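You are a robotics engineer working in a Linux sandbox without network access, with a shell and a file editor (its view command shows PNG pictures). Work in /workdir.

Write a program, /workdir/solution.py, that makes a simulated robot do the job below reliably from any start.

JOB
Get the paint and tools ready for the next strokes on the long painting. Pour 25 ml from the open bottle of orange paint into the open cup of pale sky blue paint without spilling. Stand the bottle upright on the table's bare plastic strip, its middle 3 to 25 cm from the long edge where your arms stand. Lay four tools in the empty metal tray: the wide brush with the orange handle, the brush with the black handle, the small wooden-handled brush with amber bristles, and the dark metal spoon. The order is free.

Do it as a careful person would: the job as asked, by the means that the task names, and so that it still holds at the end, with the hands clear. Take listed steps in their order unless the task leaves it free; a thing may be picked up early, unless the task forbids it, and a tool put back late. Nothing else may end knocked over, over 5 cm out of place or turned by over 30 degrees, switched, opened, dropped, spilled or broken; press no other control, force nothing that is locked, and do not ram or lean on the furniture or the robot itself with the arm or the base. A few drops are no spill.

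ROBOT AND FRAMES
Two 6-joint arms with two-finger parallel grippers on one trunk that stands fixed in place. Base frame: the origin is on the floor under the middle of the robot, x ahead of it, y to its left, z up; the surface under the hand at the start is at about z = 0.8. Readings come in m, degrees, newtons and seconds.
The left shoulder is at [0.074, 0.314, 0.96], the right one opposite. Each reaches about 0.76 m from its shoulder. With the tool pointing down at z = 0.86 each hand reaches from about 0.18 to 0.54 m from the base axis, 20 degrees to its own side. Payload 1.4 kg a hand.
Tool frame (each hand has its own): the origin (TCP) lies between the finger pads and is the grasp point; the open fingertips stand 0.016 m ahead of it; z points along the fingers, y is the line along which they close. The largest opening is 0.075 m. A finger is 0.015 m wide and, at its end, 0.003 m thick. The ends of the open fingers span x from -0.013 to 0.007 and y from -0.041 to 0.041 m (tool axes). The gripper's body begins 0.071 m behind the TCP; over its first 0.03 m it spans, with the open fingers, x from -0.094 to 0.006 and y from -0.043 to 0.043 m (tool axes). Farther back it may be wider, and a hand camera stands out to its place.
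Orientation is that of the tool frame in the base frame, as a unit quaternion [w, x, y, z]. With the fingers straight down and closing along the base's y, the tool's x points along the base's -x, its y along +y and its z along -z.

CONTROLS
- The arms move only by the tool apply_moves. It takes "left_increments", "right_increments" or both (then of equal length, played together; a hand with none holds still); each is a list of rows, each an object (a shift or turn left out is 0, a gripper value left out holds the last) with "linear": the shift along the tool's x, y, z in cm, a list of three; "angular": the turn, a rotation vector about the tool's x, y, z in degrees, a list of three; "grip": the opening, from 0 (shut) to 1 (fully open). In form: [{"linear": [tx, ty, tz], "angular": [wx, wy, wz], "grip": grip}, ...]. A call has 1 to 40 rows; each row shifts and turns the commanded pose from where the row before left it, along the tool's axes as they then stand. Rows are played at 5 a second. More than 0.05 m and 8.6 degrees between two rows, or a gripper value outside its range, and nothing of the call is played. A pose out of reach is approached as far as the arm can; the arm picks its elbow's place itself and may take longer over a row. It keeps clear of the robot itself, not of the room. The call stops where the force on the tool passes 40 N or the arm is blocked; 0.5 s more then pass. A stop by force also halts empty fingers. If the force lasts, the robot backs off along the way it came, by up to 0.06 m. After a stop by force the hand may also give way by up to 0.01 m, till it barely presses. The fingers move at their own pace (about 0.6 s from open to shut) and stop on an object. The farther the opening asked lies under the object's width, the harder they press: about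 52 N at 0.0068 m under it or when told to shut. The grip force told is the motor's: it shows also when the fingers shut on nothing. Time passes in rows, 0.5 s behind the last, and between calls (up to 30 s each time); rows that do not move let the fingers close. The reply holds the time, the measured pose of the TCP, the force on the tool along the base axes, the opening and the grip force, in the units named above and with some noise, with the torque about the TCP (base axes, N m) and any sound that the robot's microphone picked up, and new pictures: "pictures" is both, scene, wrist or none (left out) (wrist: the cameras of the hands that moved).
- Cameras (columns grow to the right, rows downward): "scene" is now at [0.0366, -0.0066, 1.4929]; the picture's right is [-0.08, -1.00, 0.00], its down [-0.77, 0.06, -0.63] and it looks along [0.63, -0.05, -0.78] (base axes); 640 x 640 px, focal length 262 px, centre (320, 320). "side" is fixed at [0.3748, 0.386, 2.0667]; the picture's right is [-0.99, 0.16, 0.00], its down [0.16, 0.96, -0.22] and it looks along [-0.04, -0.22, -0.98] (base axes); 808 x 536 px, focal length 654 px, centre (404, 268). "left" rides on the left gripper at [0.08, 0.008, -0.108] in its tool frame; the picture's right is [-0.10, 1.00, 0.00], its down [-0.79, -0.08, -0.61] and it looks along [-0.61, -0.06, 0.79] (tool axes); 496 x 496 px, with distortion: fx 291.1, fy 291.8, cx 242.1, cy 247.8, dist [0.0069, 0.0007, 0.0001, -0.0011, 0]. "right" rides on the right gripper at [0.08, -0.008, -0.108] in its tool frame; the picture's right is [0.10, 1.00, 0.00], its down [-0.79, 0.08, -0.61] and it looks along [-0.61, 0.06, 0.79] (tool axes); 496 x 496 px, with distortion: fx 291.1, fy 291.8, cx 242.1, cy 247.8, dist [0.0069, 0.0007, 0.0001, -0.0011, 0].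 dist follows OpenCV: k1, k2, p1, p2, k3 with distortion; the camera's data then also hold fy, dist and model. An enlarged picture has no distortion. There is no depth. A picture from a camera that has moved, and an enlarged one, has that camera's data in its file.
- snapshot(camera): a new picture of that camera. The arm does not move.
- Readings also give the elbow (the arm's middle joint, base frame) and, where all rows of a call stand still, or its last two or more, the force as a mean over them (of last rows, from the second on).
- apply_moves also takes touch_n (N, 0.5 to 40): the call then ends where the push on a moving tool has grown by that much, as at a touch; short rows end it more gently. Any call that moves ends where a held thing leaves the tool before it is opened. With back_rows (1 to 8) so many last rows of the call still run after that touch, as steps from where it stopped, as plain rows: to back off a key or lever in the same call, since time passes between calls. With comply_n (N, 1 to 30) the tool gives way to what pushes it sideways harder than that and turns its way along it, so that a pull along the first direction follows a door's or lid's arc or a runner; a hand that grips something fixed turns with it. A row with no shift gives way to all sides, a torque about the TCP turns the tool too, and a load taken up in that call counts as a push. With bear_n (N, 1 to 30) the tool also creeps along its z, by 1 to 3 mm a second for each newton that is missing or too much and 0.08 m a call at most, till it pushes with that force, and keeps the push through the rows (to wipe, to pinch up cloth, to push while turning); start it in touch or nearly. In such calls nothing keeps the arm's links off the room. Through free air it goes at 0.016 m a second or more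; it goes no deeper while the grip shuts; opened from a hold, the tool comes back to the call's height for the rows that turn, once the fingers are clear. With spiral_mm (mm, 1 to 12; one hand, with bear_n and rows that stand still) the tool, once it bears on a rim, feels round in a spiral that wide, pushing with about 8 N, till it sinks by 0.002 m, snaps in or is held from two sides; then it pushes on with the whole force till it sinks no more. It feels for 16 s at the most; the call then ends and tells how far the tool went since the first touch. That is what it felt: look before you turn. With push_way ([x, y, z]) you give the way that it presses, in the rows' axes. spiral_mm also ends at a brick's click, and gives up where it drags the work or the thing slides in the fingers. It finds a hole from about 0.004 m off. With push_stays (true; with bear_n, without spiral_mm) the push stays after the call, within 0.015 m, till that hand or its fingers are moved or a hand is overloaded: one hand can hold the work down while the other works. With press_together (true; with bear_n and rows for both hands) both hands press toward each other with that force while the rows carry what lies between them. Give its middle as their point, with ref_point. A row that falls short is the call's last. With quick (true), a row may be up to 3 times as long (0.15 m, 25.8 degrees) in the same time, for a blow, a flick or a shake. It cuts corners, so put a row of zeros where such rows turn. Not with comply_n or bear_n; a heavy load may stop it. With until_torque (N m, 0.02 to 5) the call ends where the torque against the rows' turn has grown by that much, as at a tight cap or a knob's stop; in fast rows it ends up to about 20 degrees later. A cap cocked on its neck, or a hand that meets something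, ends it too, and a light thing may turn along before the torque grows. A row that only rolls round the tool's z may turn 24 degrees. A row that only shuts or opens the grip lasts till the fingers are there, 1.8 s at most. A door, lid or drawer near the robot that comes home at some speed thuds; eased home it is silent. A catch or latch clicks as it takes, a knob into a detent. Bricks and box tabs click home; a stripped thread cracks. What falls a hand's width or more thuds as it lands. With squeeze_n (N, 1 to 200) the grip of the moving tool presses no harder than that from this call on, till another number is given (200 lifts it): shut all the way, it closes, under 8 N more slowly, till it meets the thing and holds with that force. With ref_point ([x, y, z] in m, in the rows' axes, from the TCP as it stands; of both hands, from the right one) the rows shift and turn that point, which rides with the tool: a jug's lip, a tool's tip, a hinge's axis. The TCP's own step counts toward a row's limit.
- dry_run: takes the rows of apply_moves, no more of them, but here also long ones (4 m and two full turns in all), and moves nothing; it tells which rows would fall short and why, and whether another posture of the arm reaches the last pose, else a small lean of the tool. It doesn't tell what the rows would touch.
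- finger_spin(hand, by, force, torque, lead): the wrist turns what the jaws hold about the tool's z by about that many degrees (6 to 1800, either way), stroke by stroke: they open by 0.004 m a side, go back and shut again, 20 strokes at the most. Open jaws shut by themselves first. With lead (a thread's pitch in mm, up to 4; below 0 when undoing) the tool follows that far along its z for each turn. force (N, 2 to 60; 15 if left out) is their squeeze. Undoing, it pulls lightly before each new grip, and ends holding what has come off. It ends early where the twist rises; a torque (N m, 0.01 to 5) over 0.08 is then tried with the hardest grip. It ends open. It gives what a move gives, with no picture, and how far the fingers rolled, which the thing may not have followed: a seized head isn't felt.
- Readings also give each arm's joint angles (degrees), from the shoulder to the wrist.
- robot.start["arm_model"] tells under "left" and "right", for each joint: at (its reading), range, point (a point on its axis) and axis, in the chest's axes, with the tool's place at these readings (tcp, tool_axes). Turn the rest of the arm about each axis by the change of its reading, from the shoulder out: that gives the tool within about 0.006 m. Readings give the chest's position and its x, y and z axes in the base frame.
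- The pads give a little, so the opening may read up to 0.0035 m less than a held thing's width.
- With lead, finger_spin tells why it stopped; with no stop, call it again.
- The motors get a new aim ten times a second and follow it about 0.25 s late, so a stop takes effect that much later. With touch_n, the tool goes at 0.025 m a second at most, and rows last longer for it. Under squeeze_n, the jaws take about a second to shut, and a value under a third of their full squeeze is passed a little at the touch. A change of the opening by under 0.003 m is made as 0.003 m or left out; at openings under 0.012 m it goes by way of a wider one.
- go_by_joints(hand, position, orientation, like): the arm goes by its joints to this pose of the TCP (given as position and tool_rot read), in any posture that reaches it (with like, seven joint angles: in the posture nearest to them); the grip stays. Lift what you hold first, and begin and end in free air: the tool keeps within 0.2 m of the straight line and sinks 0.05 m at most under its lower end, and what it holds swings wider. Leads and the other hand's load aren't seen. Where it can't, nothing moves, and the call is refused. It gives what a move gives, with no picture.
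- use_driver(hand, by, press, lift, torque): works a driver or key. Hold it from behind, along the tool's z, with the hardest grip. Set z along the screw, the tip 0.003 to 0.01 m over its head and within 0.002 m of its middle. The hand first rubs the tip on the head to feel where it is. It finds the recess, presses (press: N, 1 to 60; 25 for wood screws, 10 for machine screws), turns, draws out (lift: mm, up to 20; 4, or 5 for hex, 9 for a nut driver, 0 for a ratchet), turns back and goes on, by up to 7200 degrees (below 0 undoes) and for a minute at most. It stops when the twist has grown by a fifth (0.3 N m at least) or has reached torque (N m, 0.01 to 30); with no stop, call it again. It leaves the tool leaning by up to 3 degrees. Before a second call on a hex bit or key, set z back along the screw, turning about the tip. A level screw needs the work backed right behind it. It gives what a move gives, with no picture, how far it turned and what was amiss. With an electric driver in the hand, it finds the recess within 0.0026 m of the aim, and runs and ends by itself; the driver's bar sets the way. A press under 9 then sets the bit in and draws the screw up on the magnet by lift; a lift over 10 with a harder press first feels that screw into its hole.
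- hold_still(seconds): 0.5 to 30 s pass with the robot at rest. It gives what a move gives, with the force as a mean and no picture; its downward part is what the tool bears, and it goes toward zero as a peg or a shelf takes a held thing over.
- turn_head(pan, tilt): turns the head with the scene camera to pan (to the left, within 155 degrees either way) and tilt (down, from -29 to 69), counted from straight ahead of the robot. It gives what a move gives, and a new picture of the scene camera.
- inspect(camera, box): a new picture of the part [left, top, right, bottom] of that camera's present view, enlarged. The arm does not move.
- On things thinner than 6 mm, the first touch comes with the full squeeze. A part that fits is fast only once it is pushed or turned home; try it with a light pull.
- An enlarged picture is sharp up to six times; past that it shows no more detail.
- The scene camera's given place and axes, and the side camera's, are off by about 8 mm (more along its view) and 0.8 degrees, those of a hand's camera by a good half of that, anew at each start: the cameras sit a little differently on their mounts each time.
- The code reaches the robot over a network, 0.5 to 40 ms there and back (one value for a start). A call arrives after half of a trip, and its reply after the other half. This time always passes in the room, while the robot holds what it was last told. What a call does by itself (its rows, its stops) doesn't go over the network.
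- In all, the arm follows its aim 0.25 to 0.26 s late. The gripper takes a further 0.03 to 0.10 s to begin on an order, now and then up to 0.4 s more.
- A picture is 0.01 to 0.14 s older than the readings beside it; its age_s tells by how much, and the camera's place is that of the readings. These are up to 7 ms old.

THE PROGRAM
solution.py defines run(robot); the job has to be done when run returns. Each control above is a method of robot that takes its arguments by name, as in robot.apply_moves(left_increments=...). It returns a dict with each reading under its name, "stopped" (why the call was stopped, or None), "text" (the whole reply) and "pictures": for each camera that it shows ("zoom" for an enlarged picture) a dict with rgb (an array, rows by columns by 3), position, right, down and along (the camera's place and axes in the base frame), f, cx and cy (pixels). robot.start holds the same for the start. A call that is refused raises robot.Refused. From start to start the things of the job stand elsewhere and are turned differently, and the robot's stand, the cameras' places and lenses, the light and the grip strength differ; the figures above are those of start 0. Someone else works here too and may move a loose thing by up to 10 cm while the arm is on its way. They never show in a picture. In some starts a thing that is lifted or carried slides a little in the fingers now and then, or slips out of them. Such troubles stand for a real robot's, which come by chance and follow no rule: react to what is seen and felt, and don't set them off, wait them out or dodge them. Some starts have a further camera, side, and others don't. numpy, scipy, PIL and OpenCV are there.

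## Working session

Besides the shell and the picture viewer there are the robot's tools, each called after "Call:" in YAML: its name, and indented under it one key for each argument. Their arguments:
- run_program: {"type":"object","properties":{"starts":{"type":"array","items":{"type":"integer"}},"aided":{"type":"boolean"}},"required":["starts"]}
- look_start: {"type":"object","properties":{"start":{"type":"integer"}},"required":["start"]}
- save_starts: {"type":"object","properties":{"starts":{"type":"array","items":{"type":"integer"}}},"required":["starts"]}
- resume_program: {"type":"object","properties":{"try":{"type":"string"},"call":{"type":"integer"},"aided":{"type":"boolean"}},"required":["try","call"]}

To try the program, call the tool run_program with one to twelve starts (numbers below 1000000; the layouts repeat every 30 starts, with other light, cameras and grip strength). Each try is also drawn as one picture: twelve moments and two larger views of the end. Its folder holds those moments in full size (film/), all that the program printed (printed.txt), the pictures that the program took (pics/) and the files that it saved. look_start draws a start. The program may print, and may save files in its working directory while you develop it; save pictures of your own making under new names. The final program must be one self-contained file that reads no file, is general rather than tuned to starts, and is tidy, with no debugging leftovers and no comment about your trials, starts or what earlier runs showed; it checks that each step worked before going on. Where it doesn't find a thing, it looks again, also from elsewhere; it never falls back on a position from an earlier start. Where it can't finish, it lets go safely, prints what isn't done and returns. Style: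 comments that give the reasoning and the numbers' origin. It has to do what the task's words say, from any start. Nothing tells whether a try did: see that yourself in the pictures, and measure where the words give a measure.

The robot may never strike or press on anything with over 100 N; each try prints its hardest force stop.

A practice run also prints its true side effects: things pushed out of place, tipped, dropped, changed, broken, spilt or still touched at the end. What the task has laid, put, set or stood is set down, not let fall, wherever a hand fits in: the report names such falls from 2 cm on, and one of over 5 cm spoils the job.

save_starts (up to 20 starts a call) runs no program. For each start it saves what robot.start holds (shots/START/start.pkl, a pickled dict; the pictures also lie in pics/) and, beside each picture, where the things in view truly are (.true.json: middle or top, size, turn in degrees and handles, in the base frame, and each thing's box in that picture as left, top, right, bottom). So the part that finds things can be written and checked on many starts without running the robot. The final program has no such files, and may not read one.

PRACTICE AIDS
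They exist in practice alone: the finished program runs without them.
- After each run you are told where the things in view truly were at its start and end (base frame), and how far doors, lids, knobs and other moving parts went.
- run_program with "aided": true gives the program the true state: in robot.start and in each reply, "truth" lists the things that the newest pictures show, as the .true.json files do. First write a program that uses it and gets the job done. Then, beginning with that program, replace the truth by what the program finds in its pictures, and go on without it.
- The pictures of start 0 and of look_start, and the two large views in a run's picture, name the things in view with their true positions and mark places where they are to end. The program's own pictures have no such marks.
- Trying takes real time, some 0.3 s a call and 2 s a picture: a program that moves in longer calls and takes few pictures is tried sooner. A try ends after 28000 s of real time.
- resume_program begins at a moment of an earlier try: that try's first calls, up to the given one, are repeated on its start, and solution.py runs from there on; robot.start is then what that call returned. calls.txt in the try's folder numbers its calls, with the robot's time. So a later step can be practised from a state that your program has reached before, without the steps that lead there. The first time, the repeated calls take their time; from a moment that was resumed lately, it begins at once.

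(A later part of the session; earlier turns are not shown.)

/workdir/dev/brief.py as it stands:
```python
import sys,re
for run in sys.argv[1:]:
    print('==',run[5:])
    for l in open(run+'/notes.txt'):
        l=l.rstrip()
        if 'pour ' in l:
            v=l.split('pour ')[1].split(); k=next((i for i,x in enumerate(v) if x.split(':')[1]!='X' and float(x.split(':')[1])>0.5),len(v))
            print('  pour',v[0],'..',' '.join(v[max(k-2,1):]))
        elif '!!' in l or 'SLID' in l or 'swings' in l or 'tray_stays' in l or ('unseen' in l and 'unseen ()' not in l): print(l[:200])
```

Call:
run_program:
  starts: [52,53,54,55]
  aided: true

```text
start 52: the program ran to its end; ended at 425 s after 428 calls; force stops 0; side effects: none; picture: runs/041_start52/film.png
truly, at the start (base frame, m): orange squeeze bottle middle [0.481, 0.45, 0.879], turned -71.0 degrees; sky blue paint cup middle [0.513, 0.33, 0.847], turned -1.0 degrees; bare front strip top [0.41, 0.131, 0.8], turned -90.0 degrees; wide orange brush middle [0.421, 0.165, 0.809], turned 0.0 degrees; metal drip tray middle [0.425, -0.08, 0.811], turned 0.0 degrees; black mop brush middle [0.421, 0.086, 0.81], turned 0.0 degrees; small amber brush middle [0.439, -0.376, 0.804], turned 127.0 degrees; old spoon middle [0.38, 0.289, 0.803], turned -128.0 degrees; orange nozzle tip middle [0.4, 0.55, 0.851], turned -90.0 degrees; orange nozzle cap middle [0.4, 0.55, 0.826], turned -90.0 degrees; sky blue cup lid middle [0.48, 0.65, 0.803], turned -90.0 degrees; canvas riser middle [0.73, -0.142, 0.83], turned -76.0 degrees; aqua cup lid middle [0.673, 0.663, 0.886], turned 10.0 degrees; aqua paint cup middle [0.673, 0.663, 0.843], turned 10.0 degrees
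truly, at the end (base frame, m): orange squeeze bottle middle [0.39, 0.441, 0.879], turned -47.0 degrees; sky blue paint cup middle [0.513, 0.33, 0.847], turned -1.0 degrees; bare front strip top [0.41, 0.131, 0.8], turned -90.0 degrees; wide orange brush middle [0.423, -0.063, 0.814], turned -1.0 degrees; metal drip tray middle [0.426, -0.078, 0.811], turned 0.0 degrees; black mop brush middle [0.412, -0.101, 0.814], turned -5.0 degrees; small amber brush middle [0.371, -0.132, 0.808], turned 178.0 degrees; old spoon middle [0.44, -0.02, 0.807], turned 179.0 degrees; orange nozzle tip middle [0.4, 0.55, 0.851], turned -90.0 degrees; orange nozzle cap middle [0.4, 0.55, 0.826], turned -90.0 degrees; sky blue cup lid middle [0.48, 0.65, 0.803], turned -90.0 degrees
truly, parts that move: spray trigger turns from 0 (shut) to 20 (open) degrees: -0 at the start, -0 to -0 on the way, -0 at the end; teal nozzle tip turns from 0 (shut) to 130 (open) degrees: -0 at the start, -0 to -0 on the way, -0 at the end
the spoon isn't where it was
the bottle needs a second look
Poured 26.1 ml.

start 53: the program ran to its end; ended at 409 s after 421 calls; force stops 0; side effects: none; picture: runs/041_start53/film.png
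truly, at the start (base frame, m): orange squeeze bottle middle [0.459, 0.306, 0.879], turned -34.0 degrees; sky blue paint cup middle [0.47, 0.21, 0.847], turned -90.0 degrees; bare front strip top [0.36, 0.081, 0.8], turned -90.0 degrees; wide orange brush middle [0.371, 0.115, 0.809], turned 0.0 degrees; metal drip tray middle [0.375, -0.13, 0.811], turned 0.0 degrees; black mop brush middle [0.314, 0.023, 0.81], turned 179.0 degrees; small amber brush middle [0.38, -0.306, 0.804], turned -31.0 degrees; old spoon middle [0.312, 0.368, 0.803], turned 73.0 degrees; orange nozzle cap middle [0.35, 0.5, 0.826], turned -90.0 degrees; canvas riser middle [0.68, -0.192, 0.83], turned -76.0 degrees; sky blue cup lid middle [0.43, 0.6, 0.803], turned -90.0 degrees; canvas riser middle [0.676, 0.374, 0.83], turned -90.0 degrees; spray trigger middle [0.806, -0.41, 0.956], turned to -0.0 degrees (shut 0.0, open 20.0); viridian cup lid middle [0.669, 0.532, 0.898], turned -50.0 degrees; viridian paint cup middle [0.669, 0.531, 0.849], turned -50.0 degrees; spray bottle middle [0.822, -0.382, 0.877], turned 60.0 degrees
truly, at the end (base frame, m): orange squeeze bottle middle [0.358, 0.093, 0.879], turned -70.0 degrees; sky blue paint cup middle [0.47, 0.21, 0.847], turned -90.0 degrees; bare front strip top [0.36, 0.081, 0.8], turned -90.0 degrees; wide orange brush middle [0.379, -0.116, 0.813], turned 1.0 degrees; metal drip tray middle [0.376, -0.134, 0.811], turned 0.0 degrees; black mop brush middle [0.354, -0.166, 0.814], turned 176.0 degrees; small amber brush middle [0.342, -0.204, 0.808], turned -4.0 degrees; old spoon middle [0.336, -0.063, 0.807], turned -2.0 degrees; orange nozzle cap middle [0.35, 0.5, 0.826], turned -90.0 degrees; sky blue cup lid middle [0.43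, 0.6, 0.803], turned -90.0 degrees
truly, parts that move: spray trigger turns from 0 (shut) to 20 (open) degrees: -0 at the start, -0 to -0 on the way, -0 at the end; teal nozzle tip turns from 0 (shut) to 130 (open) degrees: -0 at the start, -0 to -0 on the way, -0 at the end; mint flip top turns from 0 (shut) to 130 (open) degrees: -0 at the start, -0 to -0 on the way, -0 at the end
the small brush isn't where it was
the spoon isn't where it was
the bottle isn't where it was
Poured 25.6 ml.

start 54: the program ran to its end; ended at 409 s after 424 calls; force stops 0; side effects: none; picture: runs/041_start54/film.png
truly, at the start (base frame, m): orange squeeze bottle middle [0.451, 0.384, 0.879], turned 176.0 degrees; sky blue paint cup middle [0.52, 0.16, 0.847], turned -90.0 degrees; bare front strip top [0.41, 0.031, 0.8], turned -90.0 degrees; wide orange brush middle [0.421, 0.065, 0.809], turned 0.0 degrees; metal drip tray middle [0.425, -0.18, 0.811], turned 0.0 degrees; black mop brush middle [0.421, -0.014, 0.81], turned 0.0 degrees; small amber brush middle [0.417, -0.356, 0.804], turned 178.0 degrees; old spoon middle [0.334, 0.191, 0.803], turned -43.0 degrees; orange nozzle cap middle [0.4, 0.45, 0.826], turned -90.0 degrees; sky blue cup lid middle [0.48, 0.55, 0.803], turned -90.0 degrees; canvas riser middle [0.73, -0.242, 0.83], turned -76.0 degrees; aqua cup lid middle [0.673, 0.563, 0.886], turned 10.0 degrees; aqua paint cup middle [0.673, 0.563, 0.843], turned 10.0 degrees; viridian cup lid middle [0.719, 0.482, 0.898], turned -50.0 degrees; viridian paint cup middle [0.719, 0.481, 0.849], turned -50.0 degrees; mint paint bottle middle [0.747, 0.576, 0.881], turned -70.0 degrees
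truly, at the end (base frame, m): orange squeeze bottle middle [0.395, 0.032, 0.879], turned 132.0 degrees; sky blue paint cup middle [0.52, 0.16, 0.847], turned -90.0 degrees; bare front strip top [0.41, 0.031, 0.8], turned -90.0 degrees; wide orange brush middle [0.427, -0.155, 0.813], turned 1.0 degrees; metal drip tray middle [0.426, -0.177, 0.811], turned 0.0 degrees; black mop brush middle [0.416, -0.212, 0.814], turned 1.0 degrees; small amber brush middle [0.385, -0.246, 0.808], turned -180.0 degrees; old spoon middle [0.385, -0.12, 0.807], turned 3.0 degrees; orange nozzle cap middle [0.4, 0.45, 0.826], turned -90.0 degrees; sky blue cup lid middle [0.48, 0.55, 0.803], turned -90.0 degrees
truly, parts that move: mint flip top turns from 0 (shut) to 130 (open) degrees: -0 at the start, -0 to -0 on the way, -0 at the end; spray trigger turns from 0 (shut) to 20 (open) degrees: -0 at the start, -0 to -0 on the way, -0 at the end; teal nozzle tip turns from 0 (shut) to 130 (open) degrees: -0 at the start, -0 to -0 on the way, -0 at the end
the small brush isn't where it was
the spoon isn't where it was
the bottle needs a second look
Poured 25.4 ml.

start 55: the program ran to its end; ended at 507 s after 497 calls; force stops 0; side effects: none; picture: runs/041_start55/film.png
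truly, at the start (base frame, m): orange squeeze bottle middle [0.506, 0.261, 0.879], turned -163.0 degrees; sky blue paint cup middle [0.471, 0.156, 0.847], turned -2.0 degrees; bare front strip top [0.41, 0.031, 0.8], turned -90.0 degrees; wide orange brush middle [0.421, 0.065, 0.809], turned 0.0 degrees; metal drip tray middle [0.425, -0.18, 0.811], turned 0.0 degrees; black mop brush middle [0.41, 0.002, 0.81], turned -1.0 degrees; small amber brush middle [0.489, -0.437, 0.804], turned -45.0 degrees; old spoon middle [0.333, 0.237, 0.803], turned -27.0 degrees; orange nozzle tip middle [0.4, 0.45, 0.851], turned -90.0 degrees; orange nozzle cap middle [0.4, 0.45, 0.826], turned -90.0 degrees; sky blue cup lid middle [0.48, 0.55, 0.803], turned -90.0 degrees; canvas riser middle [0.73, -0.242, 0.83], turned -76.0 degrees; canvas riser middle [0.726, 0.324, 0.83], turned -90.0 degrees
truly, at the end (base frame, m): orange squeeze bottle middle [0.387, 0.046, 0.879], turned 175.0 degrees; sky blue paint cup middle [0.481, 0.148, 0.847], turned 17.0 degrees; bare front strip top [0.41, 0.031, 0.8], turned -90.0 degrees; wide orange brush middle [0.445, -0.148, 0.813], turned 5.0 degrees; metal drip tray middle [0.426, -0.176, 0.811], turned 0.0 degrees; black mop brush middle [0.411, -0.204, 0.814], turned 4.0 degrees; small amber brush middle [0.454, -0.251, 0.808], turned 3.0 degrees; old spoon middle [0.391, -0.111, 0.807], turned -2.0 degrees; orange nozzle cap middle [0.4, 0.45, 0.826], turned -90.0 degrees; sky blue cup lid middle [0.48, 0.55, 0.803], turned -90.0 degrees
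truly, parts that move: spray trigger turns from 0 (shut) to 20 (open) degrees: -0 at the start, -0 to -0 on the way, -0 at the end; teal nozzle tip turns from 0 (shut) to 130 (open) degrees: -0 at the start, -0 to -0 on the way, -0 at the end; mint flip top turns from 0 (shut) to 130 (open) degrees: -0 at the start, -0 to -0 on the way, -0 at the end
the small brush needs a second look
the bottle isn't where it was
the fingers didn't close on the spoon
the spoon isn't where it was
Poured 25.8 ml.
```

```bash
cd /workdir; ./py dev/brief.py runs/041_* | grep -v -e swings -e '!! take' -e '!! run' | cut -c1-330
```

```text
== 041_start52
  63.8 #55 !! FAKE tray
 142.8 #110 !! FAKE small brush [ 0.019 -0.027  0.   ]
 189.0 #151 !! FAKE spoon [-0.075  0.024  0.   ]
 198.5 #153   !! confirm the spoon isn't where it was
 252.5 #201 !! FAKE bottle [-0.038  0.009]
 262.3 #204   !! confirm the bottle needs a second look
 265.3 #208 !! FAKE cup [ 0.015 -0.045]
  pour 54.0:0.0 .. 74.4:0.0 75.0:0.0 75.6:2.3 76.2:1.9 76.8:0.4 77.4:0.4 78.0:-1.7 78.6:-0.4 79.2:1.9 79.8:2.6 80.4:2.8 81.0:5.3 81.5:7.2 81.7:10.6 81.5:12.5 81.1:14.8 80.7:16.4 80.6:18.3 80.3:20.2 80.0:21.6
  pour 65.0:23.0 .. 65.0:23.0 65.0:23.0 78.0:23.0 78.4:22.6 78.8:23.3 79.1:23.0 79.5:23.3 79.7:23.3 80.1:22.6 80.5:23.0 80.9:23.0 81.3:23.3 81.6:24.1
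  pour 66.6:26.1 .. 66.6:26.5 66.6:25.7
== 041_start53
  62.2 #54 !! FAKE tray
 124.3 #105 !! FAKE small brush [-0.046 -0.037  0.   ]
 133.5 #107   !! confirm the small brush isn't where it was
 136.1 #111 !! FAKE spoon [ 0.006 -0.06   0.   ]
 145.3 #113   !! confirm the spoon isn't where it was
 241.2 #203 !! FAKE bottle [0.051 0.081]
 253.5 #209 !! FAKE cup [-0.068 -0.023]
  pour 54.0:-0.2 .. 66.0:0.2 66.6:0.2 67.2:0.6 67.8:0.2 68.4:0.6 69.0:0.6 69.6:0.2 70.2:0.2 70.8:0.6 71.4:0.6 72.0:0.6 72.6:0.6 73.2:0.6 73.8:0.2 74.4:0.4 75.0:0.6 75.6:0.6 76.2:0.2 76.8:0.6 77.4:2.0 78.0:2.8 78.6:0.9 79.2:2.0 79.8:3.5 80.3:6.2 80.5:8.8 80.4:11.4 79.9:12.6 79.5:14.5 79.4:16.0 79.4:17.5 79.3:19.5 79.1:20.6 78.9:2
  pour 64.5:25.6 .. 64.5:25.6 64.5:25.6
 397.2 #411 locate tray.97 bo.00 wi.83 bl.73 sm.92 sp.85 unseen (bottle) cap [0.346 0.496]
 405.2 #416 locate bo.33 unseen (bottle) cap [0.346 0.496]
== 041_start54
  65.7 #60 !! FAKE tray
 127.8 #114 !! FAKE small brush [ 0.085 -0.019  0.   ]
 139.2 #117   !! confirm the small brush isn't where it was
 143.1 #121 !! FAKE spoon [ 0.074 -0.001  0.   ]
 155.3 #124   !! confirm the spoon isn't where it was
 253.8 #217 !! FAKE bottle [ 0.032 -0.005]
 263.7 #220   !! confirm the bottle needs a second look
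 266.8 #224 !! FAKE cup [-0.054 -0.051]
  pour 54.0:0.0 .. 75.0:-0.4 75.6:-0.7 76.2:2.6 76.8:2.2 77.4:1.5 78.0:1.9 78.6:3.3 79.1:5.9 79.3:7.1 79.3:10.3 78.9:11.2 78.7:12.3 78.6:14.2 78.7:15.4 78.7:16.5 78.8:18.0 78.9:19.2 78.8:19.6 78.9:21.1 78.9:21.1 79.0:21.5 79.1:22.3 79.4:23.4
  pour 64.4:25.4 .. 64.4:25.4 64.4:25.0
== 041_start55
  66.0 #58 !! FAKE tray
 130.9 #113 !! FAKE small brush [-0.032 -0.033  0.   ]
 141.3 #116   !! confirm the small brush needs a second look
 144.7 #120 !! FAKE spoon [-0.011 -0.061  0.   ]
 241.8 #208 !! FAKE bottle [-0.062  0.066]
 301.8 #244   !! confirm the spoon isn't where it was
 357.8 #296 !! FAKE cup [-0.075 -0.01 ]
 385.9 #318   SLID (62.378 0.085 0.002) TRUE [0.505, 0.259, 0.916] y-162.0 t2 0
  pour 54.0:0.0 .. 72.0:0.4 72.6:0.4 73.2:1.5 73.8:0.8 74.4:0.4 75.0:0.4 75.6:1.5 76.2:1.5 76.8:2.3 77.4:3.8 77.9:6.0 78.2:8.3 78.1:11.4 77.6:13.3 77.1:14.8 76.8:16.4 76.8:17.2 76.9:18.7 77.0:20.3 76.9:21.1 76.8:21.5 76.8:21.8 77.0:22.2 77.3:22.6 77.5:23.4 77.6:23.8
  pour 62.6:25.4 .. 62.6:25.8 62.6:25.8
```

```bash
cd /workdir && ls && wc -l src/*.py && ls runs | tail -12 && cat build
```

```text
build
dev
m1.png
mont.py
pics
py
runs
shots
solution.py
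src
start0
tab.py
  103 src/a_geom.py
  105 src/b_hand.py
  100 src/c_view.py
  292 src/d_things.py
  163 src/dd_gauge.py
  269 src/e_plan.py
  177 src/f_bench.py
  112 src/g_tools.py
  228 src/h_bottle.py
   65 src/i_run.py
 1614 total
036_start27
037_start31
037_start38
038_start38
039_start31
040_start46
040_start50
040_start51
041_start52
041_start53
041_start54
041_start55
#!/bin/bash
cd /workdir; cat src/*.py dev/log.py dev/$1.py > solution.py; python3 -c "import solution"
```

```bash
cd /workdir && cat src/a_geom.py src/b_hand.py src/c_view.py
```

```text
"""Pours 25 ml of orange paint into the sky blue cup, stands the bottle on the strip and lays four tools in the tray.

The head camera finds the things by their shapes and colours; a hand's own camera then guides that
hand to what it takes.  The left hand pours while the right hand's camera reads the level in the
cup.  After each step the table is looked over again, and what is still undone is planned anew.
"""
import copy
import itertools
import math
from collections import defaultdict, namedtuple

import cv2
import numpy as np
from scipy.optimize import minimize
from scipy.spatial.transform import Rotation

# ---------------------------------------------------------------- geometry
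TABLE = 0.8                         # height of the table top (task text)
UP = np.array([0.0, 0.0, 1.0])


def rot(axis, deg):
    axis = np.asarray(axis, float)
    return Rotation.from_rotvec(axis / np.linalg.norm(axis) * math.radians(deg)).as_matrix()


def turn_of(R):
    """Rotation vector of R in degrees."""
    return np.degrees(Rotation.from_matrix(R).as_rotvec())


def turned(vector):
    return Rotation.from_rotvec(np.radians(vector)).as_matrix()


def heading(deg):
    return np.array([math.cos(math.radians(deg)), math.sin(math.radians(deg)), 0.0])


def bearing(v):
    return math.degrees(math.atan2(v[1], v[0]))


def wrap(deg, period=360):
    return (deg + period / 2) % period - period / 2


def at(xy, z):
    return np.array([xy[0], xy[1], z])


def tool_axes(yaw, lean):
    """Fingers closing level; lean 0 points down, lean 90 points along the heading yaw."""
    c, s, e = math.cos(math.radians(lean)), math.sin(math.radians(lean)), heading(yaw)
    return np.column_stack([-c * e - s * UP, heading(yaw + 90), s * e - c * UP])


# ---------------------------------------------------------------- the arm
# Link lengths and ranges are those of robot.start["arm_model"].  Joints here:
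# swing, shoulder, elbow (0 = stretched), wrist pitch, wrist swing, roll.
UPPER, FORE, WRIST, SHOULDER = 0.264, 0.2523, 0.074, 0.02
OPEN = 0.075                        # the fingers' largest opening
WRIST_TO_TCP = np.array([0.0437, 0.0, 0.1666])
LOW = np.array([-148, -88, 0, -74.2, -88, -118])
HIGH = np.array([148, 118, 158, 101.7, 88, 118])


def arm_base(side):
    return np.array([0.06, 0.3 * side, 0.96])


def joints_for(p, R, side):
    """Joint angles that give the TCP pose (p, R), or None if it is too far."""
    d = p - R @ WRIST_TO_TCP - arm_base(side)
    swing = bearing(d)
    e, n, z = heading(swing), heading(swing + 90), R[:, 2]
    pitch = math.atan2(-z[2], z @ e)
    x0 = -e * math.sin(pitch) - UP * math.cos(pitch)
    y0 = n * math.sqrt(max(0.0, 1 - (z @ n) ** 2)) - (e * math.cos(pitch) - UP * math.sin(pitch)) * (z @ n)
    r, h = d @ e - SHOULDER - WRIST * math.cos(pitch), d[2] + WRIST * math.sin(pitch)
    far = math.hypot(r, h)
    if not 0.05 < far < UPPER + FORE:
        return None
    shoulder = math.pi / 2 - math.atan2(h, r) - math.acos((UPPER**2 + far**2 - FORE**2) / (2 * UPPER * far))
    elbow = math.pi - math.acos((UPPER**2 + FORE**2 - far**2) / (2 * UPPER * FORE))
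    rest = [shoulder, elbow, pitch + math.pi / 2 - shoulder - elbow,
            math.asin(max(-1.0, min(1.0, z @ n))), math.atan2(R[:, 0] @ y0, R[:, 0] @ x0)]
    return np.array([swing, *np.degrees(rest)])


def pose_for(q, side):
    """The TCP pose at the joint angles q."""
    e, n = heading(q[0]), heading(q[0] + 90)
    shoulder, elbow, wrist, out, roll = np.radians(q[1:])
    pitch = shoulder + elbow + wrist - math.pi / 2
    a = e * math.cos(pitch) - UP * math.sin(pitch)
    z, y0 = a * math.cos(out) + n * math.sin(out), n * math.cos(out) - a * math.sin(out)
    x0 = -e * math.sin(pitch) - UP * math.cos(pitch)
    c, s = math.cos(roll), math.sin(roll)
    R = np.column_stack([x0 * c + y0 * s, y0 * c - x0 * s, z])
    r = SHOULDER + UPPER * math.sin(shoulder) + FORE * math.sin(shoulder + elbow)
    h = UPPER * math.cos(shoulder) + FORE * math.cos(shoulder + elbow)
    return arm_base(side) + r * e + h * UP + WRIST * a + R @ WRIST_TO_TCP, R


def straight(start, end, step, turn):
    """Poses on the straight way to end, at most step metres and turn degrees apart."""
    shift, spin = end[0] - start[0], turn_of(end[1] @ start[1].T)
    n = max(1, math.ceil(np.linalg.norm(shift) / step), math.ceil(np.linalg.norm(spin) / turn))
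    return [(start[0] + shift * k / n, turned(spin * k / n) @ start[1]) for k in range(1, n + 1)]


class Setback(Exception):
    """A step didn't work out; the job looks again and goes on from what it sees."""


class Hand:
    """One arm.  Its soft joints sag, so each goal is sent with a bias that the readings teach."""

    def __init__(self, robot, name):
        self.robot, self.name, self.side = robot, name, 1 if name == "left" else -1
        self.read(robot.start)
        self.goal = self.sent = (self.p, self.R)
        self.bias, self.bias_turn = np.zeros(3), np.zeros(3)
        self.way_out = None                   # the pose to go straight back to, while it works close to a thing
        self.offset = np.zeros(3)             # where its own camera finds a thing, less where the head camera does
        self.mount = np.zeros(3), 0.5         # its camera's shift from the stated place, and how sure that is

    def read(self, reply):
        w, x, y, z = reply[self.name + "_tool_rot"]
        self.p, self.R = np.array(reply[self.name + "_position"]), Rotation.from_quat([x, y, z, w]).as_matrix()
        self.width, self.time = reply[self.name + "_grip_width"], reply["time"]

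    def comfort(self, p, R, rise):
        """Degrees left to the joints' stops at this pose (in the head camera's places) and so far above it.

        It also counts the reach that is left and the room to the robot's body, 2 mm as one degree.
        """
        least = gaps(HAND @ R.T + p + self.offset, BODY).min() / 0.002
        for q in (joints_for(p + self.offset + up * UP, R, self.side) for up in (0, rise)):
            if q is None:
                return -99.0
            reach = (UPPER + FORE) * (1 - math.cos(math.radians(q[2] / 2)))
            least = min(least, (q - LOW).min(), (HIGH - q).min(), reach / 0.002)
        return least

    def play(self, goals, opening=None, **options):
        """One row for each goal.  A stop by force, a thing that slips out or a pose out of reach is a Setback."""
        rows = []
        for self.goal in goals:
            biased = self.goal[0] + self.bias, turned(self.bias_turn) @ self.goal[1]
            for p, R in straight(self.sent, biased, 0.048, 8.4):      # within the robot's limits for a row
                rows.append({"linear": (100 * self.sent[1].T @ (p - self.sent[0])).tolist(),
                             "angular": turn_of(self.sent[1].T @ R).tolist()})
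                if opening is not None:
                    rows[-1]["grip"] = float(np.clip(opening / OPEN, 0, 1))
                self.sent = (p, R)
        for first in range(0, len(rows), 40):
            try:
                reply = self.robot.apply_moves(**{self.name + "_increments": rows[first:first + 40]}, **options)
            except self.robot.Refused as refusal:         # it may have moved all the same
                reply = {**self.robot.hold_still(seconds=0.5), "stopped": str(refusal)}
            self.read(reply)
            stopped = reply["stopped"] or next((key for key in reply if "out of reach" in key), None)
            if stopped:                       # the robot now counts from where the tool stands
                self.goal = self.sent = (self.p, self.R)
                self.bias, self.bias_turn = np.zeros(3), np.zeros(3)
                raise Setback(f"{self.name} hand: {stopped}")

    def move(self, p, R=None, step=0.02, turn=5.0, **options):
        self.play(straight(self.goal, (p, self.goal[1] if R is None else R), step, turn), **options)

    def settle(self, within=0.002):
        """Works off what the readings show of sag and friction."""
        for _ in range(3):
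            off, off_turn = self.goal[0] - self.p, turn_of(self.goal[1] @ self.R.T)
            if np.linalg.norm(off) < within and np.linalg.norm(off_turn) < 1.5:
                break
            self.bias = self.bias + 0.85 * np.clip(off, -0.025, 0.025)
            self.bias_turn = self.bias_turn + 0.6 * np.clip(off_turn, -6, 6)
            self.play([self.goal])

    def grip(self, opening, **options):
        self.play([self.goal], opening=opening, **options)

    def touch_down(self, height):
        """Down to about this height, until the readings stop following: the force reading is too rough to feel a touch.

        The arm is softer the farther it reaches.  The lag allowed here is more than its joints'
        friction holds in free air, and presses with some 5 N; most of that is then taken back.
        """
        allowed = 0.004 + 0.045 * math.dist(self.p[:2], arm_base(self.side)[:2])**2
        self.move(self.goal[0] - 0.01 * UP)
        least = lag = self.p[2] - self.goal[0][2]
        while lag < least + allowed:
            if self.p[2] < height - 0.035:
                raise Setback(f"the {self.name} hand didn't meet the table")
            if lag < least + 0.002:           # still free: keep it over its aim
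                self.bias = self.bias + 0.5 * at(self.goal[0] - self.p, 0)
            self.move(self.goal[0] - 0.004 * UP)
            lag = self.p[2] - self.goal[0][2]
            least = min(least + 0.0003, lag)
        self.move(self.goal[0] + (lag - least - 0.004) * UP)

    def back_out(self):
        pose, self.way_out = self.way_out, None
        if pose is not None:
            self.move(*pose, step=0.012)


# ---------------------------------------------------------------- pictures
def tones(rgb):
    """Log brightness, red over green and green over blue: light and colour cast only add to them."""
    mix = np.array([[0.25, 1.5, 0.0], [0.25, -1.5, 1.5], [0.25, 0.0, -1.5]], np.float32)
    return np.log(np.asarray(rgb, np.float32) + 15) @ mix


def read_at(image, u):
    """The image at the pixels u (any shape, last axis column and row), and which of them lie in it."""
    flat = np.asarray(u, np.float32).reshape(-1, 2)
    padded = np.pad(flat, ((0, -len(flat) % 1024), (0, 0))).reshape(-1, 1024, 2)
    values = cv2.remap(image, padded, None, cv2.INTER_LINEAR, borderMode=cv2.BORDER_REPLICATE)
    values = values.reshape(-1, *image.shape[2:])[:len(flat)].reshape(*np.shape(u)[:-1], *image.shape[2:])
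    return values, ((u >= 0) & (u <= np.array(image.shape[1::-1]) - 1)).all(-1)


def corners(low, high):
    return np.array([[x, y, z] for x in (low[0], high[0]) for y in (low[1], high[1]) for z in (low[2], high[2])])


def grid(*axes):
    return np.stack(np.meshgrid(*axes, indexing="ij"), -1)


def climb(score, start, steps):
    """The local maximum of score near start, and its height."""
    start = np.asarray(start, float)
    simplex = np.vstack([np.zeros(len(start)), np.eye(len(start))])
    best = minimize(lambda x: -score(start + x * steps), simplex[0], method="Nelder-Mead",
                    options={"initial_simplex": simplex, "xatol": 0.02, "fatol": 1e-4, "maxfev": 500})
    return start + best.x * steps, -float(best.fun)


class View:
    """A picture with its camera.  The hand lenses distort by under a pixel, which is left out."""

    def __init__(self, picture):
        self.rgb = np.ascontiguousarray(picture["rgb"])
        self.eye = np.array(picture["position"], float)
        self.axes = np.array([picture["right"], picture["down"], picture["along"]], float)
        self.f, self.centre = float(picture["f"]), np.array([picture["cx"], picture["cy"]], float)
        self.tones = cv2.GaussianBlur(tones(self.rgb), (0, 0), 0.8)
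        self.free = np.ones(self.rgb.shape[:2], np.float32)

    def pixel(self, points):
        d = (np.asarray(points) - self.eye) @ self.axes.T
        return self.centre + self.f * d[..., :2] / np.maximum(d[..., 2:], 1e-3)

    def hide(self, points, margin=12):
        """Leave out the part of the picture that a convex body covers."""
        hull = cv2.convexHull(np.clip(self.pixel(points), -2000, 2000).astype(np.int32))
        cv2.fillConvexPoly(self.free, hull, 0)
        cv2.polylines(self.free, [hull], True, 0, 2 * margin)

    def without(self, bodies):
        view = copy.copy(self)
        view.free = self.free.copy()
        for points in bodies:
            view.hide(points, margin=3)
        return view

    def read(self, points):
        """The tones seen at these points, and a weight that is 0 where they are out of sight."""
        u = self.pixel(points)
        values, inside = read_at(self.tones, u)
        return values, inside * read_at(self.free, u)[0]

    def box(self, points):
        """The part of the picture that holds these points."""
        u, (h, w) = self.pixel(points), self.rgb.shape[:2]
        low, high = np.clip(u.min(0), 0, [w - 24, h - 24]), np.clip(u.max(0), 24, [w, h])
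        return [int(v) for v in (*low, *np.maximum(high, low + 24))]


class Mosaic:
    """Several enlarged parts of one camera's view, read like one picture."""

    def __init__(self, views):
        self.views, self.eye = views, views[0].eye

    def without(self, bodies):
        return Mosaic([view.without(bodies) for view in self.views])

    def read(self, points):
        values, seen = np.zeros(points.shape, np.float32), np.zeros(points.shape[:-1], np.float32)
        for view in self.views:
            todo = seen == 0
            if todo.any():
                values[todo], seen[todo] = view.read(points[todo])
        return values, seen


def from_above(view, z):
    """The tones on a level plane, rows along XS and columns along YS; unseen cells get the usual tone."""
    fine = [np.repeat(axis, 2) + np.tile([-CELL / 4, CELL / 4], len(axis)) for axis in (XS, YS)]
    values, seen = view.read(grid(*fine, [z])[:, :, 0])
    values[seen < 1] = np.median(values[seen == 1], axis=0)
    return cv2.resize(cv2.GaussianBlur(values, (0, 0), 0.7), (len(YS), len(XS)), interpolation=cv2.INTER_AREA)
```

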